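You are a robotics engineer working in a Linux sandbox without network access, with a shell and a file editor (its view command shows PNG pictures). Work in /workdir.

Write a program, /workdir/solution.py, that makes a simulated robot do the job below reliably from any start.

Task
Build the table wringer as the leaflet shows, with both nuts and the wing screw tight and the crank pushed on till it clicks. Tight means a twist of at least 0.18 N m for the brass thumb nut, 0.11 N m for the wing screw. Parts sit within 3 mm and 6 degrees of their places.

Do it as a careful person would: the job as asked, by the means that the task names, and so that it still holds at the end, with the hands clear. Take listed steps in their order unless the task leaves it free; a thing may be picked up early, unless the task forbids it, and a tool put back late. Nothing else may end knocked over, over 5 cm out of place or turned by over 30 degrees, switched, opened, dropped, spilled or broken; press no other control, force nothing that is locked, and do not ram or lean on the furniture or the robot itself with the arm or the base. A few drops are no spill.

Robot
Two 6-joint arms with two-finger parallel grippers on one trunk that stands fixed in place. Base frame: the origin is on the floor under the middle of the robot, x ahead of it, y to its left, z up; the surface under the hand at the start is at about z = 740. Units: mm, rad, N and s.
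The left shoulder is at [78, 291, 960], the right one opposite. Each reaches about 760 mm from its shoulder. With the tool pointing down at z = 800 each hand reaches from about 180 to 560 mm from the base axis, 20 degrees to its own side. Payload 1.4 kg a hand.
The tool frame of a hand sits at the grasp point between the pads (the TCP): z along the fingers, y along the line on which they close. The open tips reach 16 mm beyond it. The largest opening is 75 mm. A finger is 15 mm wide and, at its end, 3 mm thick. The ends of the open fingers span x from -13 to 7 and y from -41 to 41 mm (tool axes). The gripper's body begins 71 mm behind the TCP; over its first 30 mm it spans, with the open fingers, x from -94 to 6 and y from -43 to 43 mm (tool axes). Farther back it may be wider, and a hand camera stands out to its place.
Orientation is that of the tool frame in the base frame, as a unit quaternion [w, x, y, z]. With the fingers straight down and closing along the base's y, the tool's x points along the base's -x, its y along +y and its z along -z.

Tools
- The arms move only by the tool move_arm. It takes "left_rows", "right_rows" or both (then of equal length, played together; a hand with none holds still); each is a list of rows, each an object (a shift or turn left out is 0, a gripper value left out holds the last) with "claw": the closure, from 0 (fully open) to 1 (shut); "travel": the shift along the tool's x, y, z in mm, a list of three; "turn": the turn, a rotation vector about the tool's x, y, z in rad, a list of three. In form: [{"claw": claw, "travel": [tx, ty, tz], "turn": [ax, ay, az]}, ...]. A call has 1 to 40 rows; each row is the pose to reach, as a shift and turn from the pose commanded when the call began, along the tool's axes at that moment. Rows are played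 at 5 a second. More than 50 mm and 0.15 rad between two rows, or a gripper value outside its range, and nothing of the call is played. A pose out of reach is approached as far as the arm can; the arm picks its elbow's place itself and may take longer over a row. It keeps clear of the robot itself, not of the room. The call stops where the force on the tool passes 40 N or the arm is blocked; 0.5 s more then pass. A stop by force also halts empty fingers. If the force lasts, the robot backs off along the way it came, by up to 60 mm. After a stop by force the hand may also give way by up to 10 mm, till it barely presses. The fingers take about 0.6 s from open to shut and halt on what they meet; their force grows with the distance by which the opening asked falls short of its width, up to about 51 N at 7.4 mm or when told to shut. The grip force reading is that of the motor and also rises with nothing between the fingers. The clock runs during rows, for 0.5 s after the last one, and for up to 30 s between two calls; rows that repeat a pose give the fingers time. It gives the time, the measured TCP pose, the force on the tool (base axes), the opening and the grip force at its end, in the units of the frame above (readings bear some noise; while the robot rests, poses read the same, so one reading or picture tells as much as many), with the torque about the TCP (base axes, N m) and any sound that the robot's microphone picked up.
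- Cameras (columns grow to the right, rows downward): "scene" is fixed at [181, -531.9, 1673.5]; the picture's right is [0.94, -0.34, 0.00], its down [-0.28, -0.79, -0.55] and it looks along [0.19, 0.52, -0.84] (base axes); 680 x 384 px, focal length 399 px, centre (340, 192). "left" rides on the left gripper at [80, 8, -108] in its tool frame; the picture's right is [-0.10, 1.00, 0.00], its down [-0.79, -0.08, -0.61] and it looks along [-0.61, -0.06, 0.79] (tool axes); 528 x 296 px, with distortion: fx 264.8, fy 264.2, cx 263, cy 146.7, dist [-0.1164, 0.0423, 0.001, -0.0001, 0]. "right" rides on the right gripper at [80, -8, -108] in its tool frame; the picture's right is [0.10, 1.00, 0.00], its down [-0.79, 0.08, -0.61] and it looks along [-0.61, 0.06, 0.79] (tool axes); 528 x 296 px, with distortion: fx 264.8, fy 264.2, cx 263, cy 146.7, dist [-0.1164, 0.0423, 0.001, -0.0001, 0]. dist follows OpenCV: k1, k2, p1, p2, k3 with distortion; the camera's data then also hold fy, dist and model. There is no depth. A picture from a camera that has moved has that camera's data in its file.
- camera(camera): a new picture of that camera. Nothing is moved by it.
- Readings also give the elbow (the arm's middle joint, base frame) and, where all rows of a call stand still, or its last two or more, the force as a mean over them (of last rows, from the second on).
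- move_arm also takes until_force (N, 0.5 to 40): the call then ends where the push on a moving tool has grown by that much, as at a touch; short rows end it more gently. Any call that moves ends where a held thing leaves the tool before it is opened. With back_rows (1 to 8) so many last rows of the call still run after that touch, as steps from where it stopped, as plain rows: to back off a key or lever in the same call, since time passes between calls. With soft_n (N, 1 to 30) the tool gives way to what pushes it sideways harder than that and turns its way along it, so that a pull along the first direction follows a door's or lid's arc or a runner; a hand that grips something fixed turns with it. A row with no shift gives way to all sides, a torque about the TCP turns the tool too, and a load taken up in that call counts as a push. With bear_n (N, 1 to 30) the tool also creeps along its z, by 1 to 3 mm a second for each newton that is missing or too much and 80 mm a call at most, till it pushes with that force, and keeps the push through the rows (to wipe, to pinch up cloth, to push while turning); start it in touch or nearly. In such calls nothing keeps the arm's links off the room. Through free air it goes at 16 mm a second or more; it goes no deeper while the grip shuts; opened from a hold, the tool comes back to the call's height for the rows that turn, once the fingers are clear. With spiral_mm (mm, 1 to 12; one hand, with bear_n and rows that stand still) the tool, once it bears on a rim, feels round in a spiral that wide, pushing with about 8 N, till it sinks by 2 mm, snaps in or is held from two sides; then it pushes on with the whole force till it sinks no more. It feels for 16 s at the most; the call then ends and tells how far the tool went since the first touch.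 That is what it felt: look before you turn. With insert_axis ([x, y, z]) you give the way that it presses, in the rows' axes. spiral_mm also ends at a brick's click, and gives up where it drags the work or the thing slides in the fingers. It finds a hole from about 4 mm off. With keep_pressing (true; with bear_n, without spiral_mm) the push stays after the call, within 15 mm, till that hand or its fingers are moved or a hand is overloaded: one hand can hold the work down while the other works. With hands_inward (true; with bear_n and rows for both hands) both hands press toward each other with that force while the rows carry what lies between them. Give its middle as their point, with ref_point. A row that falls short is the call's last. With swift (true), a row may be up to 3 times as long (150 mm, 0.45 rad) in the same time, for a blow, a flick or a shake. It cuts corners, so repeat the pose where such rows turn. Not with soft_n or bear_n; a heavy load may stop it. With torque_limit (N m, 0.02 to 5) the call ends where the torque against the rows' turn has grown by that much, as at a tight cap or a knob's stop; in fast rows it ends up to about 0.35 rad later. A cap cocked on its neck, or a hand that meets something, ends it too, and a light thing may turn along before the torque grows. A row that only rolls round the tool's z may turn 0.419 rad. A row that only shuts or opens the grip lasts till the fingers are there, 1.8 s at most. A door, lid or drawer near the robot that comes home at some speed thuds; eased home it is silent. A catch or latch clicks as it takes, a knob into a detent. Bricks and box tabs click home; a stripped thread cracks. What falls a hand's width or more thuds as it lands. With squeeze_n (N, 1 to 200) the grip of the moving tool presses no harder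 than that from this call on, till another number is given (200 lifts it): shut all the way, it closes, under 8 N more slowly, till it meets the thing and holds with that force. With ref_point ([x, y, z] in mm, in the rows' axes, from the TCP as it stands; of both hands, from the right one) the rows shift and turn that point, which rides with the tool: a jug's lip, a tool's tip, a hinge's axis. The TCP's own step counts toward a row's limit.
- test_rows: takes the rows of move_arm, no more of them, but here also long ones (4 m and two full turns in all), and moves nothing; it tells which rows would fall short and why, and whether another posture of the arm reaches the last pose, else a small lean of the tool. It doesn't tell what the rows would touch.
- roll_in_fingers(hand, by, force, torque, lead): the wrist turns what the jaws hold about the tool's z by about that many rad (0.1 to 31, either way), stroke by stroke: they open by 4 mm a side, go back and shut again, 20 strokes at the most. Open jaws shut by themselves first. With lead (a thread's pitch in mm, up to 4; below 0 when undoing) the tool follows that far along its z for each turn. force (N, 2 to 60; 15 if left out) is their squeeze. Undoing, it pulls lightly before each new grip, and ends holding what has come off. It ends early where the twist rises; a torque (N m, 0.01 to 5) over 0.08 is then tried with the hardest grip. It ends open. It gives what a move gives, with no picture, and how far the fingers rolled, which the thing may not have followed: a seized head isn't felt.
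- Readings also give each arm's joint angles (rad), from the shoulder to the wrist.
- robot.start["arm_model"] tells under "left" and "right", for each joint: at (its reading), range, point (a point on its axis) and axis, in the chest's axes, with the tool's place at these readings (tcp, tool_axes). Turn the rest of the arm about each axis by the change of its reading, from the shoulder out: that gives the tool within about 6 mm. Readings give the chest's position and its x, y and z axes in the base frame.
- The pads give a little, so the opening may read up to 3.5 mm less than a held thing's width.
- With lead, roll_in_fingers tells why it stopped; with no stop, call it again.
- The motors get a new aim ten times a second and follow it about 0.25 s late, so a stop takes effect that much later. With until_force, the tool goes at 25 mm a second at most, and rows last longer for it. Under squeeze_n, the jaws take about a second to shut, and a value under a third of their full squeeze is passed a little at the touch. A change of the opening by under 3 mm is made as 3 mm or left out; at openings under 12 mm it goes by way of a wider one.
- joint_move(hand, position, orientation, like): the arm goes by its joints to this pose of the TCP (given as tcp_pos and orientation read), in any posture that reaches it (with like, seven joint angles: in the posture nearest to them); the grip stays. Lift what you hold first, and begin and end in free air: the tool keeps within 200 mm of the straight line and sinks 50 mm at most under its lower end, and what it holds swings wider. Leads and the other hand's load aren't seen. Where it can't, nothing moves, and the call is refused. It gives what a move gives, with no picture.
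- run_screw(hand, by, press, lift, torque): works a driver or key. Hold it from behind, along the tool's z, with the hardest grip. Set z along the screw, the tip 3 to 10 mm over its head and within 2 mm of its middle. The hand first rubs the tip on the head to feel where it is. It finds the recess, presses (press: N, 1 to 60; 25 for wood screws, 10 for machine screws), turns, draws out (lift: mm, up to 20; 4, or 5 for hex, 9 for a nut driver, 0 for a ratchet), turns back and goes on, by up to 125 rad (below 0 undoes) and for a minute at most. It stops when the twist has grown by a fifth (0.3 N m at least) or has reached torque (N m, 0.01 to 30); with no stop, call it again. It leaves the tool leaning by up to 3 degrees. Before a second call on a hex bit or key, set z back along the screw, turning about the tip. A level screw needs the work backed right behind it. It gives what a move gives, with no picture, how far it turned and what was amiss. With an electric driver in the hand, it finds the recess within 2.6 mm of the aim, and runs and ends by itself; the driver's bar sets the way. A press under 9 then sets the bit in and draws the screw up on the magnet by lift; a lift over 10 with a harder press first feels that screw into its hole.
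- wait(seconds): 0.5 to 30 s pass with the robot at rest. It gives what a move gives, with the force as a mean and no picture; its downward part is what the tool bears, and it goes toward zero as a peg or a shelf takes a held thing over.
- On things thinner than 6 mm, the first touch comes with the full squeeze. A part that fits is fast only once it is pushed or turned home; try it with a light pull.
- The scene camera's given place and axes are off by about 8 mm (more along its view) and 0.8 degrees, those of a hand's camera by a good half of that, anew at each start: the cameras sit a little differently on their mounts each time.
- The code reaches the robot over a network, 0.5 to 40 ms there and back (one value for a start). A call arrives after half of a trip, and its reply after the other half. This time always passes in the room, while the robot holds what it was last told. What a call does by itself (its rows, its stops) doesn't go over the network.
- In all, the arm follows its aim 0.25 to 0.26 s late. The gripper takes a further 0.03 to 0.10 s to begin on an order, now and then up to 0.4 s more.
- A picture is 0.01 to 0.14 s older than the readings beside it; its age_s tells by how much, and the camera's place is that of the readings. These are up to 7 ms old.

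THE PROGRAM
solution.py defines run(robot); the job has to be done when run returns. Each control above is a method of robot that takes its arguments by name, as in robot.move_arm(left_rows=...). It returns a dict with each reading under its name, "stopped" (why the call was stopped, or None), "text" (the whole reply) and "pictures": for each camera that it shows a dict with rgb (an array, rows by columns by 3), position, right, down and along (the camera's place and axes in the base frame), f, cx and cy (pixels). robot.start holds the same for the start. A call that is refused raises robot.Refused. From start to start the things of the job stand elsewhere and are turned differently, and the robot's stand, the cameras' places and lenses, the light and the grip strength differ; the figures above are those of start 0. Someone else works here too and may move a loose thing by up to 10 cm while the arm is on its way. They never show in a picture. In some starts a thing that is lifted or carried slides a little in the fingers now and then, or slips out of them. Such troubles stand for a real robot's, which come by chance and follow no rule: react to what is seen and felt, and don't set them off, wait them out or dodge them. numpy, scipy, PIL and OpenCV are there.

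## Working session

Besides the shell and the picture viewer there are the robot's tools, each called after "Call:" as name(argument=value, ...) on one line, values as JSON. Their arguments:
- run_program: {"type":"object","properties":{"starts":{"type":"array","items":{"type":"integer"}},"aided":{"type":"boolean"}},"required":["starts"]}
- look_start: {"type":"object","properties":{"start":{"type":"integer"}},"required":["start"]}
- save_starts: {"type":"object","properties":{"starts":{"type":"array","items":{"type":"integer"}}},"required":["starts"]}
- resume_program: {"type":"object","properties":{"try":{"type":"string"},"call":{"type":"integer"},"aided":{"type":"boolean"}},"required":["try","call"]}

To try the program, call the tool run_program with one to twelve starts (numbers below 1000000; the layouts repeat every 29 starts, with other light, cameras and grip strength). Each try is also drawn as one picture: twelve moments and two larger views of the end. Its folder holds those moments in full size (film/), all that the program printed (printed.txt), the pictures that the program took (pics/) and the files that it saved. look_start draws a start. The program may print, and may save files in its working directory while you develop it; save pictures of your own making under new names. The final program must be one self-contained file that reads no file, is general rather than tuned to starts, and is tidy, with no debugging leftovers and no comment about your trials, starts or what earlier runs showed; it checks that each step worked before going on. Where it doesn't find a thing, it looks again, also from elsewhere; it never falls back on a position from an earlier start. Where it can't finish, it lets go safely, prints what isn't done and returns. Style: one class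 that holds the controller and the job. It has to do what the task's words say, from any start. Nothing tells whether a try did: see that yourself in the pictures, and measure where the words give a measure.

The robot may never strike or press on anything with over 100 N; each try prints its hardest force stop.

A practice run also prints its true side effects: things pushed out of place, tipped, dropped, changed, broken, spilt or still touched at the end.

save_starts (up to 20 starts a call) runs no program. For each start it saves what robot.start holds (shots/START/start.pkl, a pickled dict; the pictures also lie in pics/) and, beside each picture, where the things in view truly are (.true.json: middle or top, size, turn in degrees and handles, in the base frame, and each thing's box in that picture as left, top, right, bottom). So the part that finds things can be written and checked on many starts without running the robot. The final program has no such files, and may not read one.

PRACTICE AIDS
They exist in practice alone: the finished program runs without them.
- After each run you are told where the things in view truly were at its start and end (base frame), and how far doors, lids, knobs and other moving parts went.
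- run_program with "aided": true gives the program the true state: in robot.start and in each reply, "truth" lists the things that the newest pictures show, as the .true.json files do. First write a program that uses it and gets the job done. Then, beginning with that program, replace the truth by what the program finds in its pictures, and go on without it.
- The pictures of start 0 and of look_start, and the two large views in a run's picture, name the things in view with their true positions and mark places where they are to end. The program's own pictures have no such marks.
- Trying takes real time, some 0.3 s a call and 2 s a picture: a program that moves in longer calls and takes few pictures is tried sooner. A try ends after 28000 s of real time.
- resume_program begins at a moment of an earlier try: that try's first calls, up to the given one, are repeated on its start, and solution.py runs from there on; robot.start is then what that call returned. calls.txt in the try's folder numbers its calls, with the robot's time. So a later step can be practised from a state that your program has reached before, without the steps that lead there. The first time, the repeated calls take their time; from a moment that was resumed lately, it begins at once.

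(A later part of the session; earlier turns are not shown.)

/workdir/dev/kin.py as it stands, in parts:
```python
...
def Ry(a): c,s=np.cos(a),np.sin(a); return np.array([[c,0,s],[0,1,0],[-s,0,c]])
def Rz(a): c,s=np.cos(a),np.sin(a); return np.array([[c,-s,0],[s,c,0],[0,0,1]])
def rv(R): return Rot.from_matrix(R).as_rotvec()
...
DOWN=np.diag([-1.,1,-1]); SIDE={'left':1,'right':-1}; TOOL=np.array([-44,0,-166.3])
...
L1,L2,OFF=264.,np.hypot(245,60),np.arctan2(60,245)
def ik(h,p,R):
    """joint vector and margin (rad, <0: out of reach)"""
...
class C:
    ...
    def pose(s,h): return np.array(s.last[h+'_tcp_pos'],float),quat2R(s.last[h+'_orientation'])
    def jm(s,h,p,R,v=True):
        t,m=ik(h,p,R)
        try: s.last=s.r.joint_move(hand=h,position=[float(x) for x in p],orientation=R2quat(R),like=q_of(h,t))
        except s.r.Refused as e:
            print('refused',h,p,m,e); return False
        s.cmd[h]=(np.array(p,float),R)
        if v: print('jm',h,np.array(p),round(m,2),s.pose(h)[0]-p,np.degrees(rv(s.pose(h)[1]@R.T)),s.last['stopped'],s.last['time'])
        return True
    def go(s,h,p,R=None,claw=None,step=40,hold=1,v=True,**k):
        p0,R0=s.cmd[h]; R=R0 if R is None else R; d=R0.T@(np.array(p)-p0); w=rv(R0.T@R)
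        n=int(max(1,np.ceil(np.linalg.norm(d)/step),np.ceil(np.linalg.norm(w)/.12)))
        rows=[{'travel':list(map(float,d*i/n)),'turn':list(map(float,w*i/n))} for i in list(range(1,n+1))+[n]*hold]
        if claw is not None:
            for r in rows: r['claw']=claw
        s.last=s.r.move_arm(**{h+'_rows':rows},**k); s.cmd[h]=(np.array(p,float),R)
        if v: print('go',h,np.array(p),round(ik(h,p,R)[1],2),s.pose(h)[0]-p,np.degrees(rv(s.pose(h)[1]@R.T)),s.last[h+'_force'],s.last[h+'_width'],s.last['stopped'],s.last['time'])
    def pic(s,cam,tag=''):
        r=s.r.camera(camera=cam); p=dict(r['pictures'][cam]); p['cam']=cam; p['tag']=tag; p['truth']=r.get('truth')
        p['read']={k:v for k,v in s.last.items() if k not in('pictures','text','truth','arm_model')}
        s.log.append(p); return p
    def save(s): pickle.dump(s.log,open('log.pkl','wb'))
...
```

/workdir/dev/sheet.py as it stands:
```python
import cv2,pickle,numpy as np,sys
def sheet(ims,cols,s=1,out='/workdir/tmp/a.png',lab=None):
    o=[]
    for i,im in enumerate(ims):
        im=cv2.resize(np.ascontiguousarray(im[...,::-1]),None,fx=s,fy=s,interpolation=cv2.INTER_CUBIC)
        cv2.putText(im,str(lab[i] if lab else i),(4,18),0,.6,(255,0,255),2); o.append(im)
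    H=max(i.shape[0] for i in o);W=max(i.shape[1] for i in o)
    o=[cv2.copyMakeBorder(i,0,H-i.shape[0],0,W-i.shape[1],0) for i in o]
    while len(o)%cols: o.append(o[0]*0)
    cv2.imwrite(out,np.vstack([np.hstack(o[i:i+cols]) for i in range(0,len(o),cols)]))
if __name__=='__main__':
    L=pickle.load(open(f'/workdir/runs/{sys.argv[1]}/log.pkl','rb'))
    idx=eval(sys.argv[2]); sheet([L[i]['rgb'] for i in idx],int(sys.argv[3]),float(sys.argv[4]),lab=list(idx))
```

View /workdir/tmp/a.png

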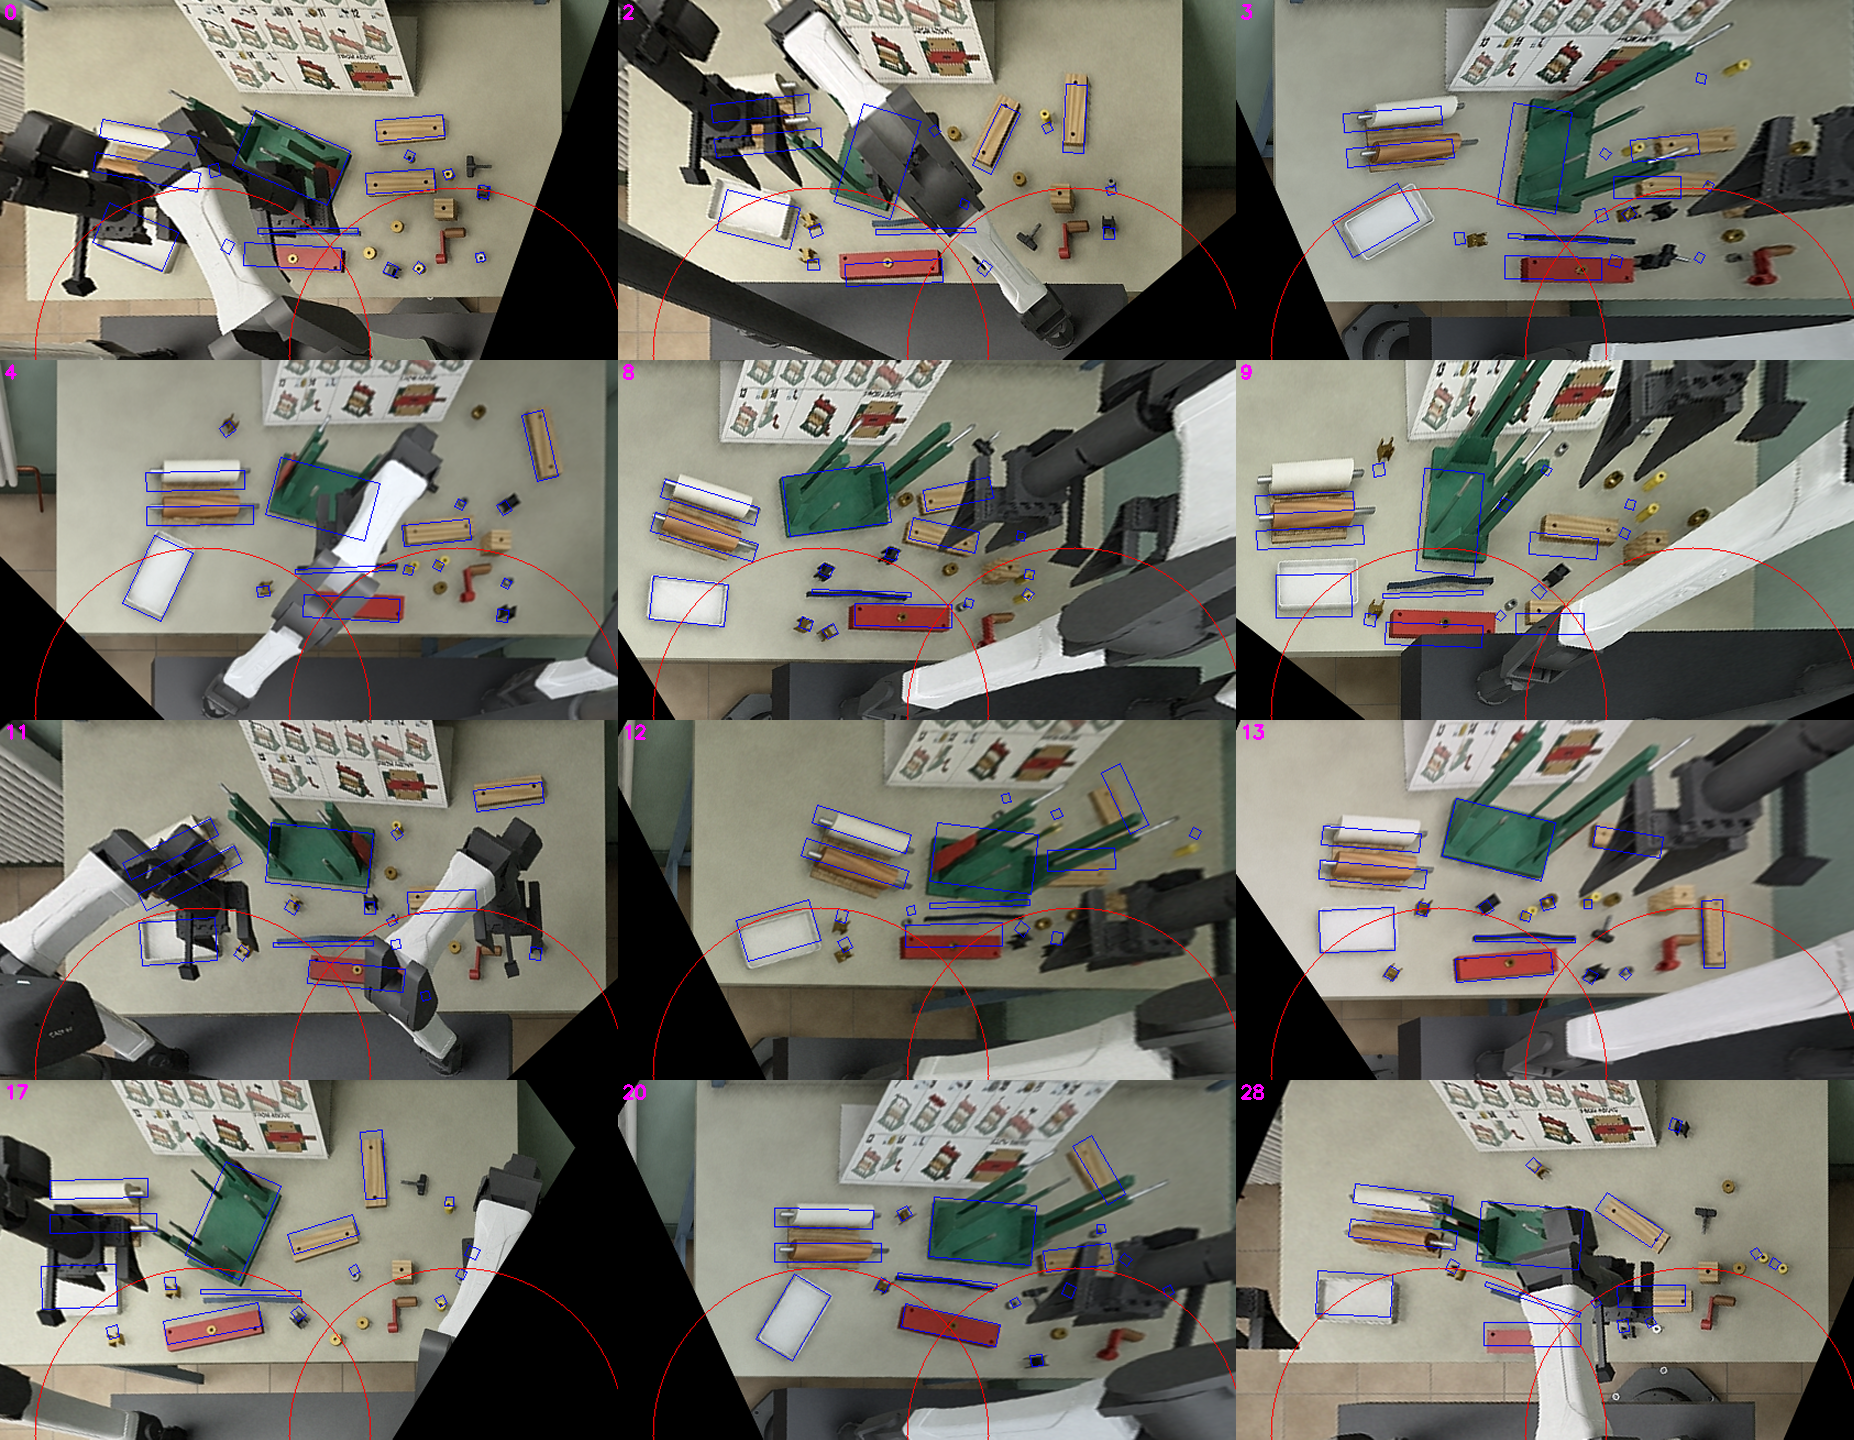

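```bash
cd /workdir && cat > solution.py <<'E'
import sys; sys.path.insert(0,'/workdir/dev')
from kin import *
def run(robot):
    c=C(robot); h='left'; R=Ry(-.45)@DOWN
    c.jm('right',[300,-330,990],DOWN,v=False)
    c.jm(h,[370,160,990],R); c.go(h,[370,160,990],hold=2)
    P=np.array([406,160,895.]); c.go(h,P,hold=2); c.pic(h)
    c.go(h,P,claw=1,hold=5); c.pic(h)
    P[2]+=25; c.go(h,P,hold=3,step=5)
    O=np.array([417,-64,0])
    for a in (-.15,-.3,-.45,-.65):
        c.go(h,O+Rz(a)@(P-O),Rz(a)@R,hold=3,step=10)
    c.pic(h);c.pic('scene'); P=c.cmd[h][0]; u=Rz(-.65)@[0,1,0]
    for d in (-20,-40,-70,-100,-60,-30):
        c.go(h,P+u*d,hold=3,step=10)
    P=c.cmd[h][0]-[0,0,25]; c.go(h,P,hold=3,step=5); c.go(h,P,claw=0,hold=5)
    c.go(h,P-c.cmd[h][1][:,2]*70,hold=3)
    c.save()
E
```

```text
(no output)
```

Call:
run_program(starts=[21])

```text
start 21: the program ran to its end; ended at 34 s after 23 calls; force stops 0; side effects: mg frame is still touched; mg frame does not stay where it was left; picture: runs/013_start21/film.png
truly, at the start (base frame, mm): wringer frame middle [419.0, 57.0, 849.0], turned -91.0 degrees; drip pan middle [268.0, 479.0, 750.0], turned -177.0 degrees; bronze bearing middle [446.0, 225.0, 751.0], turned -62.0 degrees; pressure block middle [318.0, -142.0, 753.0], turned -71.0 degrees; bronze bearing middle [587.0, 146.0, 751.0], turned -21.0 degrees; pressure block middle [235.0, -387.0, 753.0], turned -5.0 degrees; wooden roller middle [421.0, 444.0, 770.0], turned -3.0 degrees; top roller middle [503.0, 449.0, 770.0], turned 177.0 degrees; leaf spring middle [294.0, 130.0, 750.0], turned -90.0 degrees; top beam middle [234.0, 245.0, 750.0], turned -95.0 degrees; steel collar middle [421.0, -321.0, 746.0], turned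 -27.0 degrees; feed board middle [420.0, -165.0, 746.0], turned -88.0 degrees; cloth guide middle [506.0, -299.0, 751.0], turned -73.0 degrees; steel collar middle [188.0, -5.0, 746.0], turned 85.0 degrees; feed board middle [547.0, -410.0, 746.0], turned -127.0 degrees; cloth guide middle [575.0, 2.0, 751.0], turned -126.0 degrees
truly, at the end (base frame, mm): wringer frame middle [469.0, 71.0, 857.0], turned -126.0 degrees; drip pan middle [268.0, 479.0, 750.0], turned -177.0 degrees; bronze bearing middle [457.0, 236.0, 751.0], turned -20.0 degrees; pressure block middle [318.0, -142.0, 753.0], turned -71.0 degrees; bronze bearing middle [619.0, 122.0, 751.0], turned -23.0 degrees; pressure block middle [235.0, -387.0, 753.0], turned -5.0 degrees; wooden roller middle [421.0, 444.0, 770.0], turned -3.0 degrees; top roller middle [503.0, 449.0, 770.0], turned 177.0 degrees; leaf spring middle [294.0, 130.0, 750.0], turned -90.0 degrees; top beam middle [234.0, 245.0, 750.0], turned -95.0 degrees; steel collar middle [421.0, -321.0, 746.0], turned -27.0 degrees; feed board middle [420.0, -165.0, 746.0], turned -88.0 degrees; cloth guide middle [506.0, -299.0, 751.0], turned -73.0 degrees; feed board middle [547.0, -410.0, 746.0], turned -127.0 degrees; cloth guide middle [575.0, 2.0, 751.0], turned -126.0 degrees; brass thumb nut middle [525.0, -154.0, 748.0], turned 163.0 degrees
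jm left [370 160 990] 0.6 [-12.2   1.1  -3.4] [0.09 3.41 0.14] None 2.2
go left [370 160 990] 0.6 [-2.1 -1.1 -1.2] [-0.39  0.82  0.15] [4.7, -4.2, 1.8] 75.1 None 3.3
go left [406. 160. 895.] 0.97 [-0.7  0.1  0.1] [0.12 0.13 0.5 ] [-1.1, -1.6, 2.6] 75.1 None 4.8
go left [406. 160. 895.] 0.97 [ 0.2 -1.7 -1.2] [ 0.4   0.13 -2.26] [3.9, -7.0, 4.0] 16.7 None 6.9
go left [406. 160. 920.] 0.87 [-16.4   4.5 -17.8] [ 1.56  4.8  -0.11] [-2.4, -3.4, -31.1] 16.3 None 9.1
go left [439.6  159.13 920.  ] 0.87 [-22.8   13.37 -15.9 ] [3.76 5.52 1.22] [-13.0, 3.2, -24.6] 16.0 None 11.0
go left [472.69 153.25 920.  ] 0.84 [-24.09  19.85 -14.5 ] [4.96 5.6  0.86] [-13.8, 8.3, -18.1] 16.0 None 12.9
go left [504.53 142.48 920.  ] 0.77 [-8.43 24.32 -3.6 ] [5.67 1.88 2.78] [-9.4, 11.6, -0.7] 16.3 None 14.8
go left [543.8  120.98 920.  ] 0.4 [-13.2   28.92  -6.8 ] [6.01 3.24 4.04] [-12.3, 14.4, 0.4] 16.3 None 17.1
go left [531.7  105.06 920.  ] 0.46 [ 6.8  32.54 -6.2 ] [ 7.1  -0.99  2.25] [19.0, 8.9, 0.3] 17.3 None 18.7
go left [519.6   89.14 920.  ] 0.51 [17.3  39.56 -0.3 ] [ 8.96 -3.55  1.72] [17.9, 13.7, 2.2] 17.7 None 20.4
go left [501.44  65.25 920.  ] 0.57 [32.06 49.35  8.7 ] [11.61 -7.67  1.39] [17.6, 18.4, 8.2] 18.4 None 22.1
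go left [483.29  41.37 920.  ] 0.61 [42.01 61.83 18.6 ] [ 15.12 -10.86   1.94] [17.5, 23.3, 14.2] 18.7 None 24.0
go left [507.49  73.21 920.  ] 0.55 [27.81 44.19  7.3 ] [11.45 -7.27  2.68] [-1.3, 19.9, -1.3] 18.4 None 25.9
go left [525.65  97.1  920.  ] 0.48 [11.65 24.5   6.6 ] [ 6.72 -3.64  0.02] [-6.7, 11.5, 4.1] 16.7 None 27.9
go left [525.65  97.1  895.  ] 0.58 [10.45 24.9  21.2 ] [ 6.32 -4.03 -0.41] [-5.2, 11.2, 27.4] 16.7 None 30.0
go left [525.65  97.1  895.  ] 0.58 [2.85 6.1  5.  ] [ 1.99 -1.11  0.07] [-9.0, 3.4, 4.4] 75.1 None 32.1
go left [501.41 115.52 958.03] 0.57 [ 8.29  1.68 -0.93] [ 1.03 -1.64  0.27] [4.6, -0.1, -4.3] 75.1 None 33.6
```

View /workdir/runs/013_start21/film.png

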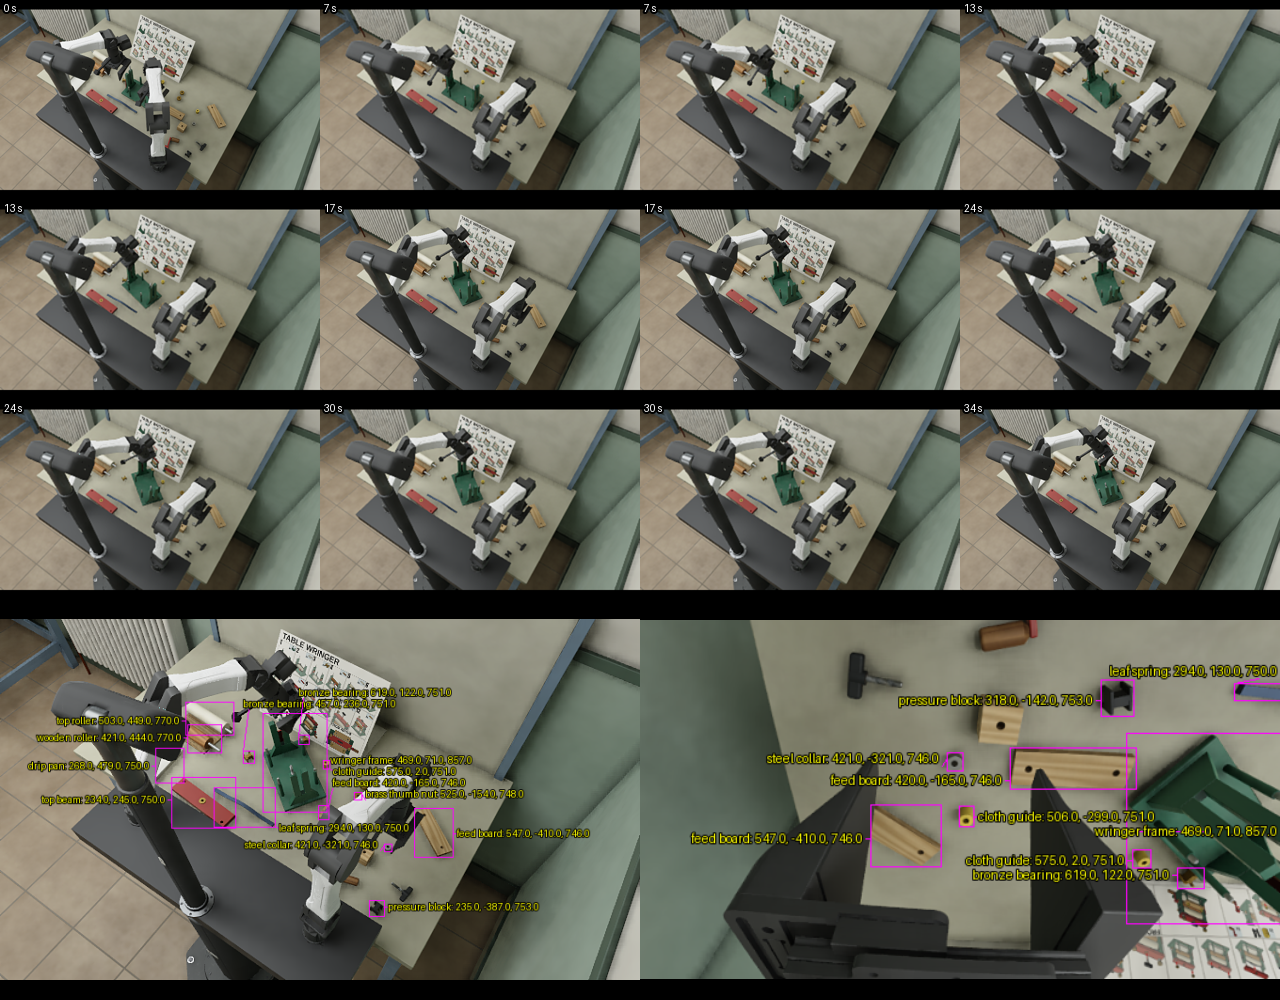

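```bash
cd /workdir
python3 - <<'E'
import sys; sys.path.insert(0,'dev')
from vis import *
from sheet import sheet
L=pickle.load(open('runs/007_start21/log.pkl','rb')); L2=pickle.load(open('runs/010_start8/log.pkl','rb'))
print([(p['cam'][0],p['read']['left_width'],p['read']['right_width']) for p in L2])
ims=[(255*(L[i]['rgb'][90:296,60:480]/255.)**.5).astype('u1') for i in (9,30)]
sheet(ims,1,4)
E
```

```text
[('l', 75.0, 75.0), ('l', 75.0, 75.0), ('l', 75.0, 75.0), ('l', 75.0, 75.0), ('l', 75.0, 75.0), ('l', 75.0, 75.0), ('l', 75.0, 30.4), ('l', 75.0, 30.4), ('l', 75.0, 30.4), ('l', 75.0, 30.4), ('l', 75.0, 30.4), ('l', 75.0, 30.4), ('l', 75.0, 30.4), ('l', 75.0, 74.8)]
```

View /workdir/tmp/a.png

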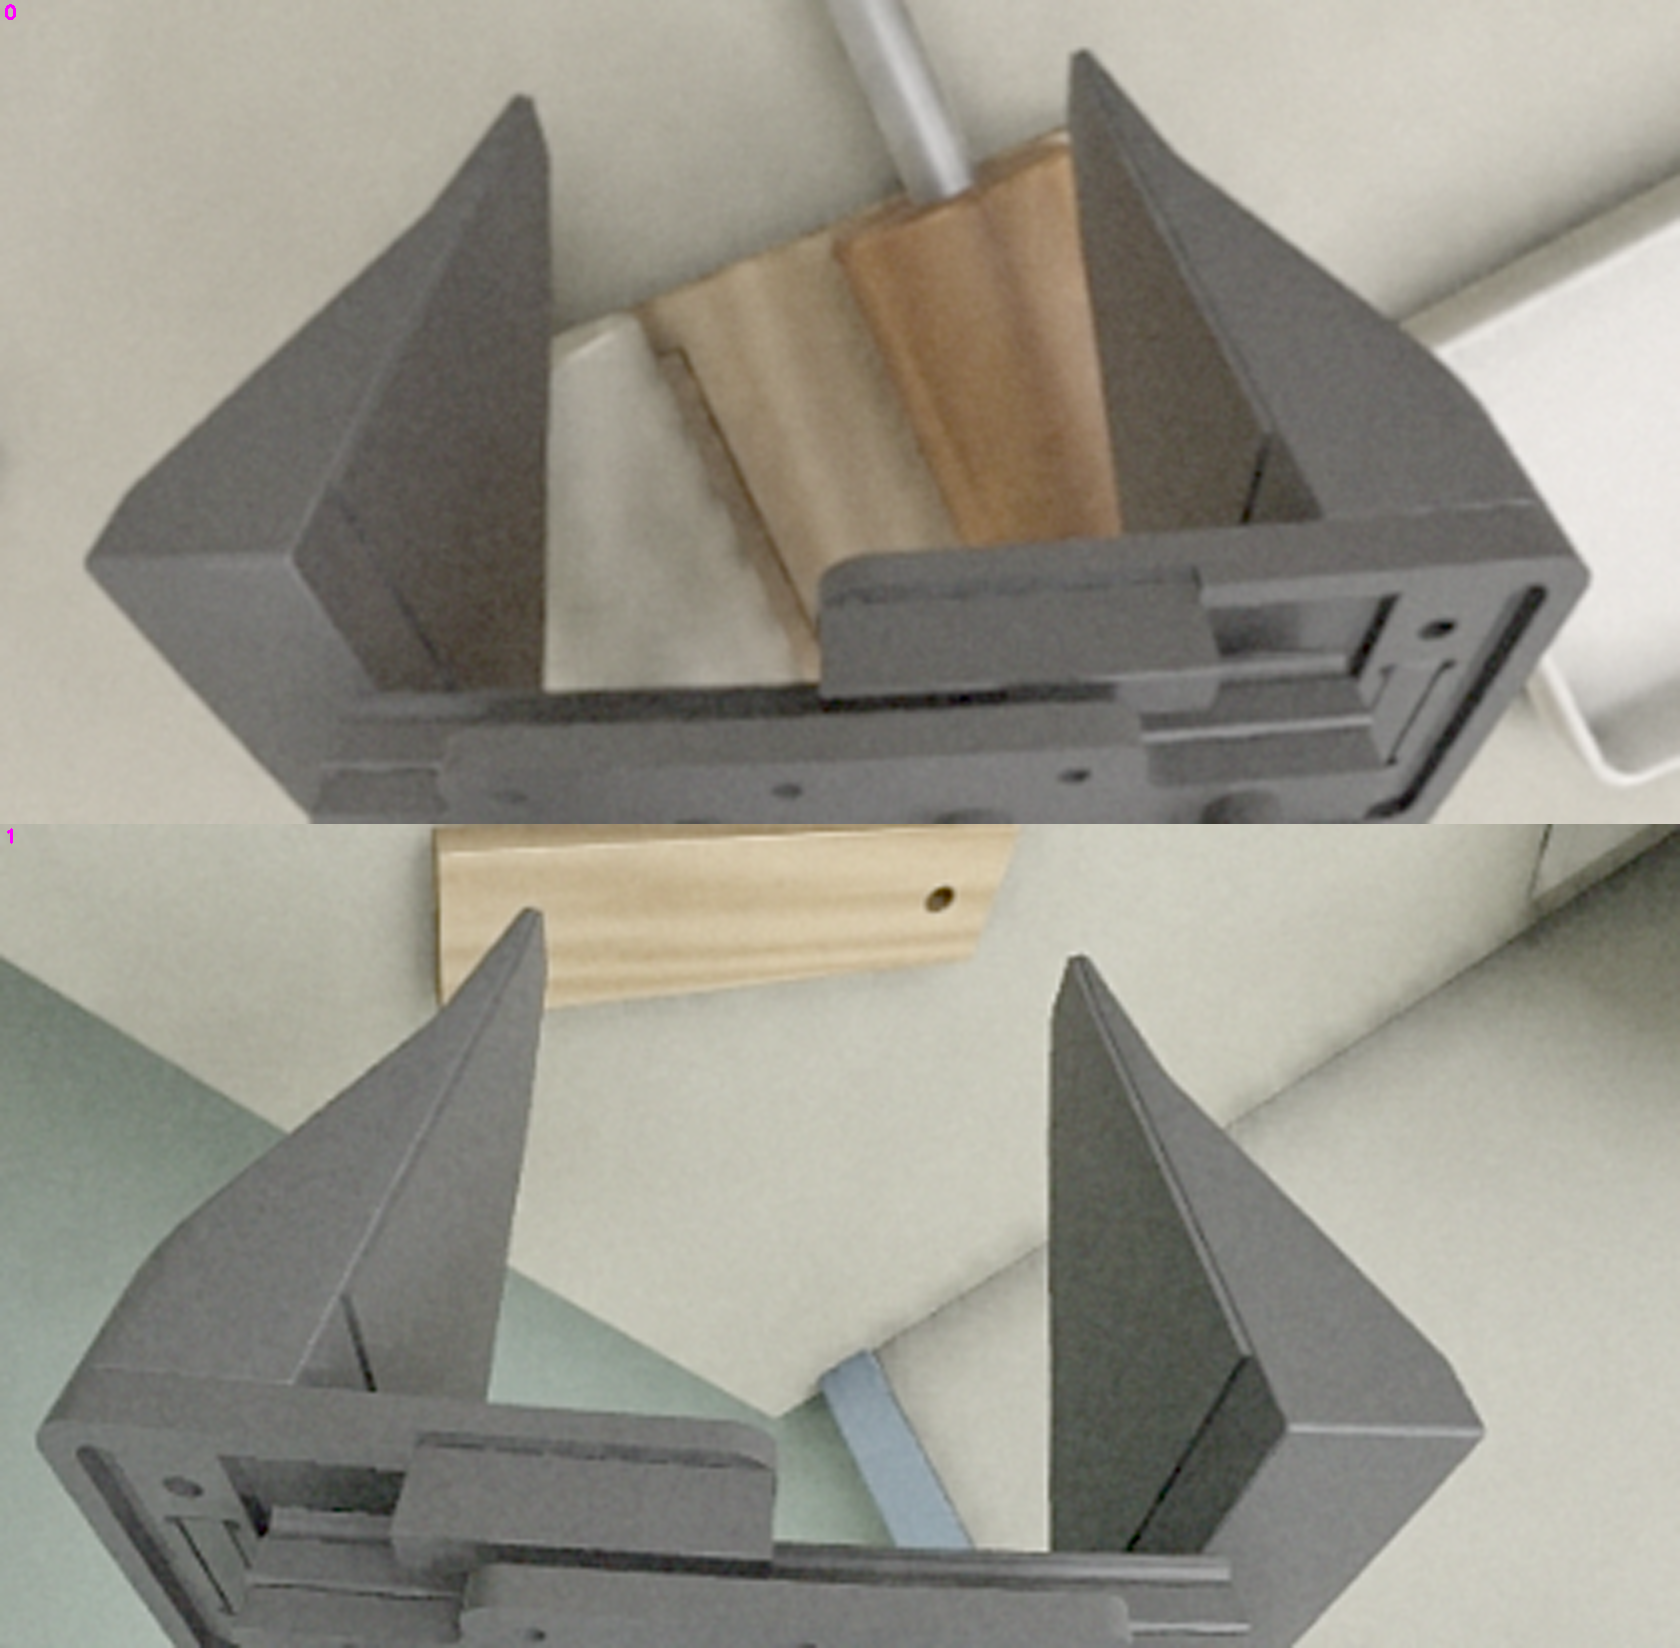

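```bash
cd /workdir && cat > solution.py <<'E'
import sys; sys.path.insert(0,'/workdir/dev')
from kin import *
def run(robot):
    c=C(robot); h='left'; f=open('o.txt','w')
    c.jm('right',[300,-330,990],DOWN,v=False)
    P=np.array([330,330,960.]); R=DOWN
    c.jm(h,P,R,v=False); c.go(h,P,hold=2,v=False); last=[ik(h,P,R)[0]]
    def go(d,hold=0,step=40,R=R,**k):
        t0=c.last['time']; c.go(h,P+d,R,hold=hold,v=False,step=step,**k); t=ik(h,P+d,R)[0]; m=ik(h,*c.pose(h))[0]
        print(np.array(d),hold,'dcmd',np.degrees(t-last[0]),'err',np.degrees(m-t),c.pose(h)[0]-P-d,c.last['left_force'],round(c.last['time']-t0,2),file=f); last[0]=t
    for d in ([0,0,-40],[0,0,-40],[0,0,-40],[0,0,-80],[0,0,-40],[0,0,-40],[40,0,-40],[0,0,-40],[0,40,-40],[0,0,-40]): go(np.array(d))
    for i in range(1,7): go(np.array([i*.7,0,-40]))
    for i in range(1,7): go(np.array([4.2-i*.7,0,-40]))
    for i in range(1,7): go(np.array([0,i*.7,-40]))
    for i in range(1,7): go(np.array([0,4.2-i*.7,-40]))
    for i in range(1,7): go(np.array([0,0,-40-i*2]))
    for i in range(1,7): go(np.array([0,0,-52+i*2]))
    for d in ([0,0,-80],[0,0,-40],[40,0,-40],[0,0,-40],[0,40,-40],[0,0,-40]): go(np.array(d),4)
    for d in ([0,0,-80],[0,0,-40],[40,0,-40],[0,0,-40],[0,40,-40],[0,0,-40]): go(np.array(d),0,4)
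    for a in (.3,0,.02,.04,.02,0): go(np.array([0,0,-40]),R=Rz(a)@R)
    print(c.last['text'],file=f)
    f.close()
E
```

```text
(no output)
```

Call:
run_program(starts=[8])

```text
start 8: the program ran to its end; ended at 67 s after 67 calls; force stops 0; side effects: none; picture: runs/014_start8/film.png
truly, at the start (base frame, mm): wringer frame middle [570.0, 263.0, 849.0], turned 98.0 degrees; drip pan middle [329.0, 612.0, 750.0], turned 84.0 degrees; bronze bearing middle [277.0, 335.0, 751.0], turned -21.0 degrees; pressure block middle [441.0, 133.0, 753.0], turned -21.0 degrees; bronze bearing middle [258.0, 278.0, 751.0], turned -148.0 degrees; pressure block middle [401.0, 288.0, 753.0], turned 154.0 degrees; wooden roller middle [481.0, 576.0, 770.0], turned -17.0 degrees; top roller middle [563.0, 562.0, 770.0], turned 163.0 degrees; leaf spring middle [349.0, 204.0, 750.0], turned -92.0 degrees; top beam middle [296.0, 105.0, 750.0], turned -91.0 degrees; steel collar middle [483.0, -173.0, 746.0], turned 168.0 degrees; feed board middle [486.0, 9.0, 746.0], turned -102.0 degrees; cloth guide middle [393.0, -192.0, 751.0], turned 175.0 degrees; steel collar middle [326.0, -49.0, 746.0], turned -108.0 degrees; feed board middle [583.0, -24.0, 746.0], turned 101.0 degrees; cloth guide middle [346.0, -189.0, 751.0], turned -128.0 degrees
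truly, at the end (base frame, mm): wringer frame middle [570.0, 263.0, 849.0], turned 98.0 degrees; drip pan middle [329.0, 612.0, 750.0], turned 84.0 degrees; bronze bearing middle [277.0, 335.0, 751.0], turned -21.0 degrees; pressure block middle [441.0, 133.0, 753.0], turned -21.0 degrees; bronze bearing middle [258.0, 278.0, 751.0], turned -148.0 degrees; pressure block middle [401.0, 288.0, 753.0], turned 154.0 degrees; wooden roller middle [481.0, 576.0, 770.0], turned -17.0 degrees; top roller middle [563.0, 562.0, 770.0], turned 163.0 degrees; leaf spring middle [349.0, 204.0, 750.0], turned -92.0 degrees; top beam middle [296.0, 105.0, 750.0], turned -91.0 degrees; steel collar middle [483.0, -173.0, 746.0], turned 168.0 degrees; feed board middle [486.0, 9.0, 746.0], turned -102.0 degrees; cloth guide middle [393.0, -192.0, 751.0], turned 175.0 degrees; steel collar middle [326.0, -49.0, 746.0], turned -108.0 degrees; feed board middle [583.0, -24.0, 746.0], turned 101.0 degrees; cloth guide middle [346.0, -189.0, 751.0], turned -128.0 degrees
```

```bash
cd /workdir && cat runs/014_start8/o.txt
```

```text
[  0   0 -40] 0 dcmd [ 0.    1.36  7.59 -8.95  0.    0.  ] err [ 0.07 -0.28  0.16  1.47  0.36  0.28] [-6.9  0.5  1.9] [-1.2, -1.7, 1.9] 0.7
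[  0   0 -40] 0 dcmd [0. 0. 0. 0. 0. 0.] err [-0.   -0.22  0.28 -0.1   0.34  0.23] [-1.   0.7 -0.1] [-0.5, -1.6, 1.7] 0.8
[  0   0 -40] 0 dcmd [0. 0. 0. 0. 0. 0.] err [-0.04 -0.25  0.3  -0.08  0.34  0.27] [-1.1  0.5  0. ] [0.2, 0.2, 2.3] 0.7
[  0   0 -80] 0 dcmd [ 0.    2.69  6.24 -8.93  0.    0.  ] err [ 0.09 -0.07 -0.65  1.95  0.35  0.26] [-4.4  0.8  4. ] [-0.6, -0.6, 1.4] 0.7
[  0   0 -40] 0 dcmd [ 0.   -2.69 -6.24  8.93  0.    0.  ] err [ 0.3  -0.    0.33 -1.75  0.32  0.04] [ 5.3  2.9 -2.4] [0.6, -0.7, -3.0] 0.8
[  0   0 -40] 0 dcmd [0. 0. 0. 0. 0. 0.] err [ 0.28 -0.14  0.31 -0.2   0.34 -0.05] [-0.9  2.3 -0.6] [0.6, -1.0, -3.6] 0.7
[ 40   0 -40] 0 dcmd [ -0.61   8.47 -10.84   2.37   0.     0.61] err [ 0.6  -0.54  0.05 -0.7   0.35 -0.6 ] [2.6 5.  2.1] [-3.8, 0.7, -1.7] 0.8
[  0   0 -40] 0 dcmd [ 0.61 -8.47 10.84 -2.37  0.   -0.61] err [ 0.1   0.41 -1.35  1.71  0.31 -0.1 ] [-0.6  1.4  4.3] [3.9, -0.6, 1.9] 0.7
[  0  40 -40] 0 dcmd [ 7.11  1.33 -1.61  0.29  0.   -7.11] err [-0.05 -0.61 -0.12  0.91  0.27  1.32] [-2.8 -1.1  3.9] [-6.7, -0.5, -1.8] 0.7
[  0   0 -40] 0 dcmd [-7.11 -1.33  1.61 -0.29  0.    7.11] err [ 0.08  0.38 -0.7   0.76  0.16 -1.46] [0.1 2.  1.4] [7.2, 1.6, 0.4] 0.8
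[  0.7   0.  -40. ] 0 dcmd [-0.01  0.15 -0.18  0.03  0.    0.01] err [ 0.01  0.1  -0.39  0.5   0.14 -0.47] [-0.2  0.8  1.3] [4.1, 0.3, 0.4] 0.7
[  1.4   0.  -40. ] 0 dcmd [-0.01  0.15 -0.18  0.03  0.    0.01] err [-0.07 -0.01 -0.23  0.45  0.14 -0.39] [-0.7  0.3  1.2] [-1.9, 0.6, -0.6] 0.7
[  2.1   0.  -40. ] 0 dcmd [-0.01  0.15 -0.18  0.03  0.    0.01] err [-0.06 -0.15 -0.05  0.42  0.14 -0.4 ] [-1.4  0.3  1.2] [-0.3, 0.5, -1.3] 0.8
[  2.8   0.  -40. ] 0 dcmd [-0.01  0.15 -0.18  0.03  0.    0.01] err [-0.15 -0.31  0.14  0.39  0.14 -0.3 ] [-2.1 -0.3  1.2] [-0.9, 0.9, -0.2] 0.7
[  3.5   0.  -40. ] 0 dcmd [-0.01  0.15 -0.18  0.03  0.    0.01] err [-0.13 -0.31  0.23  0.29  0.14 -0.32] [-2.2 -0.2  0.8] [-6.0, -1.0, -0.8] 0.7
[  4.2   0.  -40. ] 0 dcmd [-0.01  0.15 -0.18  0.03  0.    0.01] err [-0.22 -0.1   0.12  0.2   0.14 -0.24] [-1.3 -0.6  0.2] [-6.0, -1.0, -1.5] 0.8
[  3.5   0.  -40. ] 0 dcmd [ 0.01 -0.15  0.18 -0.03  0.   -0.01] err [-0.25  0.08 -0.13  0.26  0.14 -0.21] [-0.4 -0.7  0.3] [-4.0, 0.6, -0.7] 0.7
[  2.8   0.  -40. ] 0 dcmd [ 0.01 -0.15  0.18 -0.03  0.   -0.01] err [-0.03  0.23 -0.22  0.2   0.14 -0.31] [ 0.1  0.5 -0.1] [1.6, -0.1, 2.2] 0.7
[  2.1   0.  -40. ] 0 dcmd [ 0.01 -0.15  0.18 -0.03  0.   -0.01] err [-0.11  0.35 -0.38  0.25  0.14 -0.35] [0.7 0.2 0. ] [3.0, 1.1, 2.1] 0.8
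[  1.4   0.  -40. ] 0 dcmd [ 0.01 -0.15  0.18 -0.03  0.   -0.01] err [-0.04  0.43 -0.41  0.31  0.15 -0.3 ] [ 0.5  0.5 -0.2] [5.4, 0.8, 0.2] 0.7
[  0.7   0.  -40. ] 0 dcmd [ 0.01 -0.15  0.18 -0.03  0.   -0.01] err [-0.13  0.55 -0.63  0.41  0.15 -0.22] [1.2 0.1 0.1] [5.6, 0.7, 0.5] 0.8
[  0.   0. -40.] 0 dcmd [ 0.01 -0.15  0.18 -0.03  0.   -0.01] err [-0.13  0.33 -0.22  0.22  0.15 -0.22] [-0.   0.  -0.5] [7.0, 0.6, 1.4] 0.7
[  0.    0.7 -40. ] 0 dcmd [ 0.13  0.01 -0.02  0.    0.   -0.13] err [-0.14  0.29 -0.22  0.26  0.15 -0.08] [-0.1 -0.2 -0.3] [5.5, 1.3, -0.9] 0.7
[  0.    1.4 -40. ] 0 dcmd [ 0.13  0.01 -0.02  0.    0.   -0.13] err [-0.23  0.28 -0.23  0.28  0.15  0.01] [-0.1 -0.7 -0.2] [5.1, -0.3, -0.4] 0.8
[  0.    2.1 -40. ] 0 dcmd [ 0.13  0.01 -0.02  0.    0.   -0.13] err [-0.1   0.16  0.    0.16  0.15  0.1 ] [-0.8 -0.2 -0.6] [7.3, -0.2, 1.3] 0.7
[  0.    2.8 -40. ] 0 dcmd [ 0.13  0.02 -0.02  0.    0.   -0.13] err [-0.22  0.13  0.05  0.15  0.15  0.22] [-0.9 -0.9 -0.6] [7.3, 0.4, 0.2] 0.7
[  0.    3.5 -40. ] 0 dcmd [ 0.13  0.02 -0.02  0.    0.   -0.13] err [-0.05  0.12  0.01  0.2   0.15  0.39] [-1.  -0.2 -0.4] [3.5, -1.4, -2.3] 0.8
[  0.    4.2 -40. ] 0 dcmd [ 0.13  0.02 -0.02  0.    0.   -0.13] err [-0.08  0.11  0.02  0.2   0.15  0.43] [-1.  -0.4 -0.4] [0.3, -1.4, -2.6] 0.7
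[  0.    3.5 -40. ] 0 dcmd [-0.13 -0.02  0.02 -0.    0.    0.13] err [ 0.    0.17 -0.03  0.19  0.15  0.23] [-0.8  0.2 -0.5] [-1.8, -0.4, -2.3] 0.8
[  0.    2.8 -40. ] 0 dcmd [-0.13 -0.02  0.02 -0.    0.    0.13] err [-0.01  0.16 -0.06  0.23  0.15  0.13] [-0.8  0.2 -0.3] [2.2, -0.6, -1.6] 0.7
[  0.    2.1 -40. ] 0 dcmd [-0.13 -0.02  0.02 -0.    0.    0.13] err [ 0.05  0.08  0.11  0.14  0.15 -0.05] [-1.3  0.6 -0.6] [6.4, 0.0, 0.9] 0.7
[  0.    1.4 -40. ] 0 dcmd [-0.13 -0.01  0.02 -0.    0.    0.13] err [ 0.18  0.09  0.09  0.15  0.15 -0.18] [-1.3  1.3 -0.6] [5.4, 1.8, 0.6] 0.8
[  0.    0.7 -40. ] 0 dcmd [-0.13 -0.01  0.02 -0.    0.    0.13] err [ 0.04  0.17  0.18  0.09  0.16 -0.27] [-1.5  0.7 -1.3] [6.5, 1.3, 0.2] 0.7
[  0.   0. -40.] 0 dcmd [-0.13 -0.01  0.02 -0.    0.    0.13] err [ 0.16  0.19  0.16  0.1   0.16 -0.39] [-1.5  1.4 -1.3] [6.4, 1.0, 0.2] 0.7
[  0   0 -42] 0 dcmd [ 0.    0.1   0.34 -0.45  0.    0.  ] err [ 0.01  0.02  0.15  0.27  0.16 -0.35] [-2.   0.6 -0.4] [6.8, 2.0, 0.9] 0.8
[  0   0 -44] 0 dcmd [ 0.    0.11  0.34 -0.45  0.    0.  ] err [-0.02 -0.1   0.13  0.18  0.14 -0.32] [-1.4  0.4  0.1] [3.0, 1.2, 2.2] 0.7
[  0   0 -46] 0 dcmd [ 0.    0.11  0.34 -0.45  0.    0.  ] err [ 0.05 -0.16 -0.04  0.19  0.11 -0.39] [-0.5  0.8  1. ] [0.6, 0.4, 3.2] 0.7
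[  0   0 -48] 0 dcmd [ 0.    0.11  0.33 -0.45  0.    0.  ] err [ 0.07 -0.02 -0.33  0.45  0.13 -0.41] [-0.2  1.   1.6] [-1.0, -0.1, 2.5] 0.8
[  0   0 -50] 0 dcmd [ 0.    0.12  0.33 -0.45  0.    0.  ] err [ 0.3  -0.01 -0.48  0.6   0.13 -0.41] [-0.1  2.1  2.2] [-0.6, -0.2, 2.6] 0.7
[  0   0 -52] 0 dcmd [ 0.    0.12  0.33 -0.45  0.    0.  ] err [ 0.08 -0.16 -0.28  0.54  0.13 -0.42] [-0.7  1.   2.1] [0.0, -0.2, 2.9] 0.8
[  0   0 -50] 0 dcmd [ 0.   -0.12 -0.33  0.45  0.    0.  ] err [ 0.01 -0.11  0.04  0.06  0.11 -0.35] [-0.4  0.6  0.4] [2.0, 1.1, -0.9] 0.7
[  0   0 -48] 0 dcmd [ 0.   -0.12 -0.33  0.45  0.    0.  ] err [ 0.03 -0.06  0.33 -0.4   0.1  -0.37] [-0.1  0.7 -1.2] [-3.6, 0.4, -1.4] 0.7
[  0   0 -46] 0 dcmd [ 0.   -0.11 -0.33  0.45  0.    0.  ] err [-0.01  0.11  0.13 -0.48  0.09 -0.34] [ 1.2  0.6 -1.3] [-2.6, 1.0, -2.5] 0.7
[  0   0 -44] 0 dcmd [ 0.   -0.11 -0.34  0.45  0.    0.  ] err [ 0.1   0.19  0.1  -0.42  0.1  -0.44] [ 1.   1.2 -1.5] [-2.3, -0.5, -2.4] 0.8
[  0   0 -42] 0 dcmd [ 0.   -0.11 -0.34  0.45  0.    0.  ] err [ 0.04  0.36 -0.21 -0.38  0.09 -0.39] [ 2.4  1.  -1.1] [-2.5, 0.3, -1.8] 0.7
[  0   0 -40] 0 dcmd [ 0.   -0.1  -0.34  0.45  0.    0.  ] err [ 0.07  0.36 -0.08 -0.4   0.1  -0.41] [ 1.8  1.1 -1.6] [-1.2, 0.5, -3.3] 0.8
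[  0   0 -80] 4 dcmd [ 0.    2.69  6.24 -8.93  0.    0.  ] err [-0.07 -0.39 -0.14  0.52  0.11 -0.38] [-0.8  0.2  2.6] [0.4, 1.2, 2.2] 1.5
[  0   0 -40] 4 dcmd [ 0.   -2.69 -6.24  8.93  0.    0.  ] err [-0.16 -0.1   0.71 -0.62  0.11 -0.3 ] [-1.  -0.3 -2.5] [0.0, 0.5, -2.7] 1.5
[ 40   0 -40] 4 dcmd [ -0.61   8.47 -10.84   2.37   0.     0.61] err [-0.18 -0.25  0.57 -0.68  0.08 -0.28] [ 0.2 -0.5 -1.3] [-7.0, 0.2, -1.8] 1.6
[  0   0 -40] 4 dcmd [ 0.61 -8.47 10.84 -2.37  0.   -0.61] err [-0.15  0.12  0.08  0.13  0.15  0.15] [-1.  -0.5 -0.7] [6.0, -0.2, 1.2] 1.5
[  0  40 -40] 4 dcmd [ 7.11  1.33 -1.61  0.29  0.   -7.11] err [-0.09 -0.72  1.08 -0.19  0.27  0.43] [-4.3 -0.9 -0.7] [-3.8, -1.5, 0.1] 1.5
[  0   0 -40] 4 dcmd [-7.11 -1.33  1.61 -0.29  0.    7.11] err [ 0.07 -0.52  0.71  0.02  0.14 -0.53] [-3.5  0.8 -0.2] [6.1, 0.3, 0.4] 1.6
[  0   0 -80] 0 dcmd [ 0.    2.69  6.24 -8.93  0.    0.  ] err [-0.15 -0.18 -0.17  0.57  0.14 -0.31] [-1.1 -0.2  1.8] [-0.8, 0.3, 2.5] 2.5
[  0   0 -40] 0 dcmd [ 0.   -2.69 -6.24  8.93  0.    0.  ] err [ 0.01  0.24  0.39 -0.76  0.1  -0.35] [ 0.9  0.7 -3. ] [1.7, 0.2, -2.6] 2.5
[ 40   0 -40] 0 dcmd [ -0.61   8.47 -10.84   2.37   0.     0.61] err [ 0.12 -0.16  0.15 -0.47  0.07 -0.58] [ 1.2  1.4 -0.1] [-6.6, 1.7, -1.6] 2.6
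[  0   0 -40] 0 dcmd [ 0.61 -8.47 10.84 -2.37  0.   -0.61] err [ 0.09  0.36 -0.19  0.28  0.04 -0.09] [-0.5  0.6 -0.7] [5.6, -0.7, 1.2] 2.5
[  0  40 -40] 0 dcmd [ 7.11  1.33 -1.61  0.29  0.   -7.11] err [-0.31 -0.11  0.05  0.02  0.22  0.54] [ 0.  -1.3  0.4] [-5.5, -1.7, -1.2] 2.6
[  0   0 -40] 0 dcmd [-7.11 -1.33  1.61 -0.29  0.    7.11] err [ 0.11  0.09  0.23  0.13  0.05 -0.68] [-1.9  1.  -1.1] [7.2, 2.0, 0.2] 2.5
[  0   0 -40] 0 dcmd [ 2.39 -0.09  0.11 -0.02  0.   14.8 ] err [ 0.01  0.1   0.08  0.05 -0.   -0.99] [-0.9  0.7 -0.7] [-3.2, -1.6, -2.6] 1.2
[  0   0 -40] 0 dcmd [ -2.39   0.09  -0.11   0.02   0.   -14.8 ] err [-0.18  0.09 -0.08 -0.01  0.11  1.44] [ 0.5 -1.6 -0.1] [-0.9, 1.2, 1.4] 1.2
[  0   0 -40] 0 dcmd [ 0.16  0.02 -0.02  0.    0.    0.99] err [-0.17  0.05 -0.04 -0.02  0.11 -0.29] [ 0.3 -0.2 -0.1] [0.9, -0.4, 1.7] 0.7
[  0   0 -40] 0 dcmd [ 0.16  0.01 -0.02  0.    0.    0.99] err [ 0.03 -0.02  0.13 -0.01  0.12 -0.6 ] [-0.7  0.9 -0.4] [2.7, -0.6, 1.2] 0.7
[  0   0 -40] 0 dcmd [-0.16 -0.01  0.02 -0.    0.   -0.99] err [-0.02  0.    0.16 -0.06  0.12  0.37] [-0.6 -0.1 -0.6] [-2.0, 0.3, -1.2] 0.8
[  0   0 -40] 0 dcmd [-0.16 -0.02  0.02 -0.    0.   -0.99] err [-0.01 -0.    0.14 -0.03  0.12  0.7 ] [-0.6 -0.3 -0.5] [0.3, 0.6, 0.8] 0.7
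time: 67.0
left_tcp_pos: [329.4, 329.7, 919.5]
left_orientation: [-0.001, -0.006, 1.0, 0.001]
left_force: [0.3, 0.6, 0.8]
left_torque: [0.02, -0.02, 0.02]
left_width: 75.0
left_grasp_force: 0.0
left_joint angles: [-0.096, 0.192, 0.0, 1.857, 1.094, 1.573, -0.084]
left_elbow: [129.9, 307.0, 1219.2]
right_tcp_pos: [299.3, -330.2, 989.8]
right_orientation: [-0.002, 0.001, 1.0, -0.002]
right_force: [0.0, 0.8, 0.2]
right_torque: [-0.02, 0.01, -0.06]
right_width: 75.0
right_grasp_force: 0.1
right_joint angles: [-0.105, 0.051, 0.0, 1.735, 1.36, 1.574, -0.103]
right_elbow: [92.8, -303.1, 1223.9]
left joints allow a turn about the tool's z of: [2.094, -2.269]
chest position: [0.1, 0.1, 960.1]
chest axes: [[1.0, 0.0, 0.0], [0.0, 1.0, 0.0], [0.0, 0.0, 1.0]]
```

```bash
cd /workdir && cat > solution.py <<'E'
import sys; sys.path.insert(0,'/workdir/dev')
from kin import *
def both(c,T,claw=None):
    n=1; D={}
    for h,(p,R) in T.items():
        p0,R0=c.cmd[h]; D[h]=(R0.T@(np.array(p)-p0),rv(R0.T@R)); n=max(n,int(np.ceil(np.linalg.norm(D[h][0])/48)),int(np.ceil(np.linalg.norm(D[h][1])/.14))); c.cmd[h]=(np.array(p,float),R)
    k={h+'_rows':[{'travel':list(map(float,d*i/n)),'turn':list(map(float,w*i/n)),**({} if claw is None else {'claw':claw})} for i in list(range(1,n+1))+[n,n]] for h,(d,w) in D.items()}
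    c.last=c.r.move_arm(**k)
    if 'reach' in c.last['text'] or c.last['stopped']: print(c.last['text'][:200])
def P(h,x,y,z,yaw,a): s=SIDE[h]; return [x,y*s,z],Rz(np.radians(yaw*s))@Ry(-np.radians(a))@DOWN
def run(robot):
    c=C(robot)
    both(c,{h:P(h,240,480,1020,20,3) for h in SIDE}); c.pic('scene')
    for w in (75,50,25,5,75):
        both(c,dict(c.cmd),1-w/75)
        if w<75:
            for h in SIDE: c.pic(h,'fing')
    I=[(240,130,1020,-20,3),(330,120,1060,-15,15),(420,130,1100,-10,30)]; O=[(240,480,1020,20,3),(330,480,1060,15,15),(420,450,1100,10,30)]
    for l,r in list(zip(I,O))+list(zip(O,I))[::-1]:
        both(c,{'left':P('left',*l),'right':P('right',*r)})
        for h in SIDE: c.pic(h,'survey')
    c.save()
E
```

```text
(no output)
```

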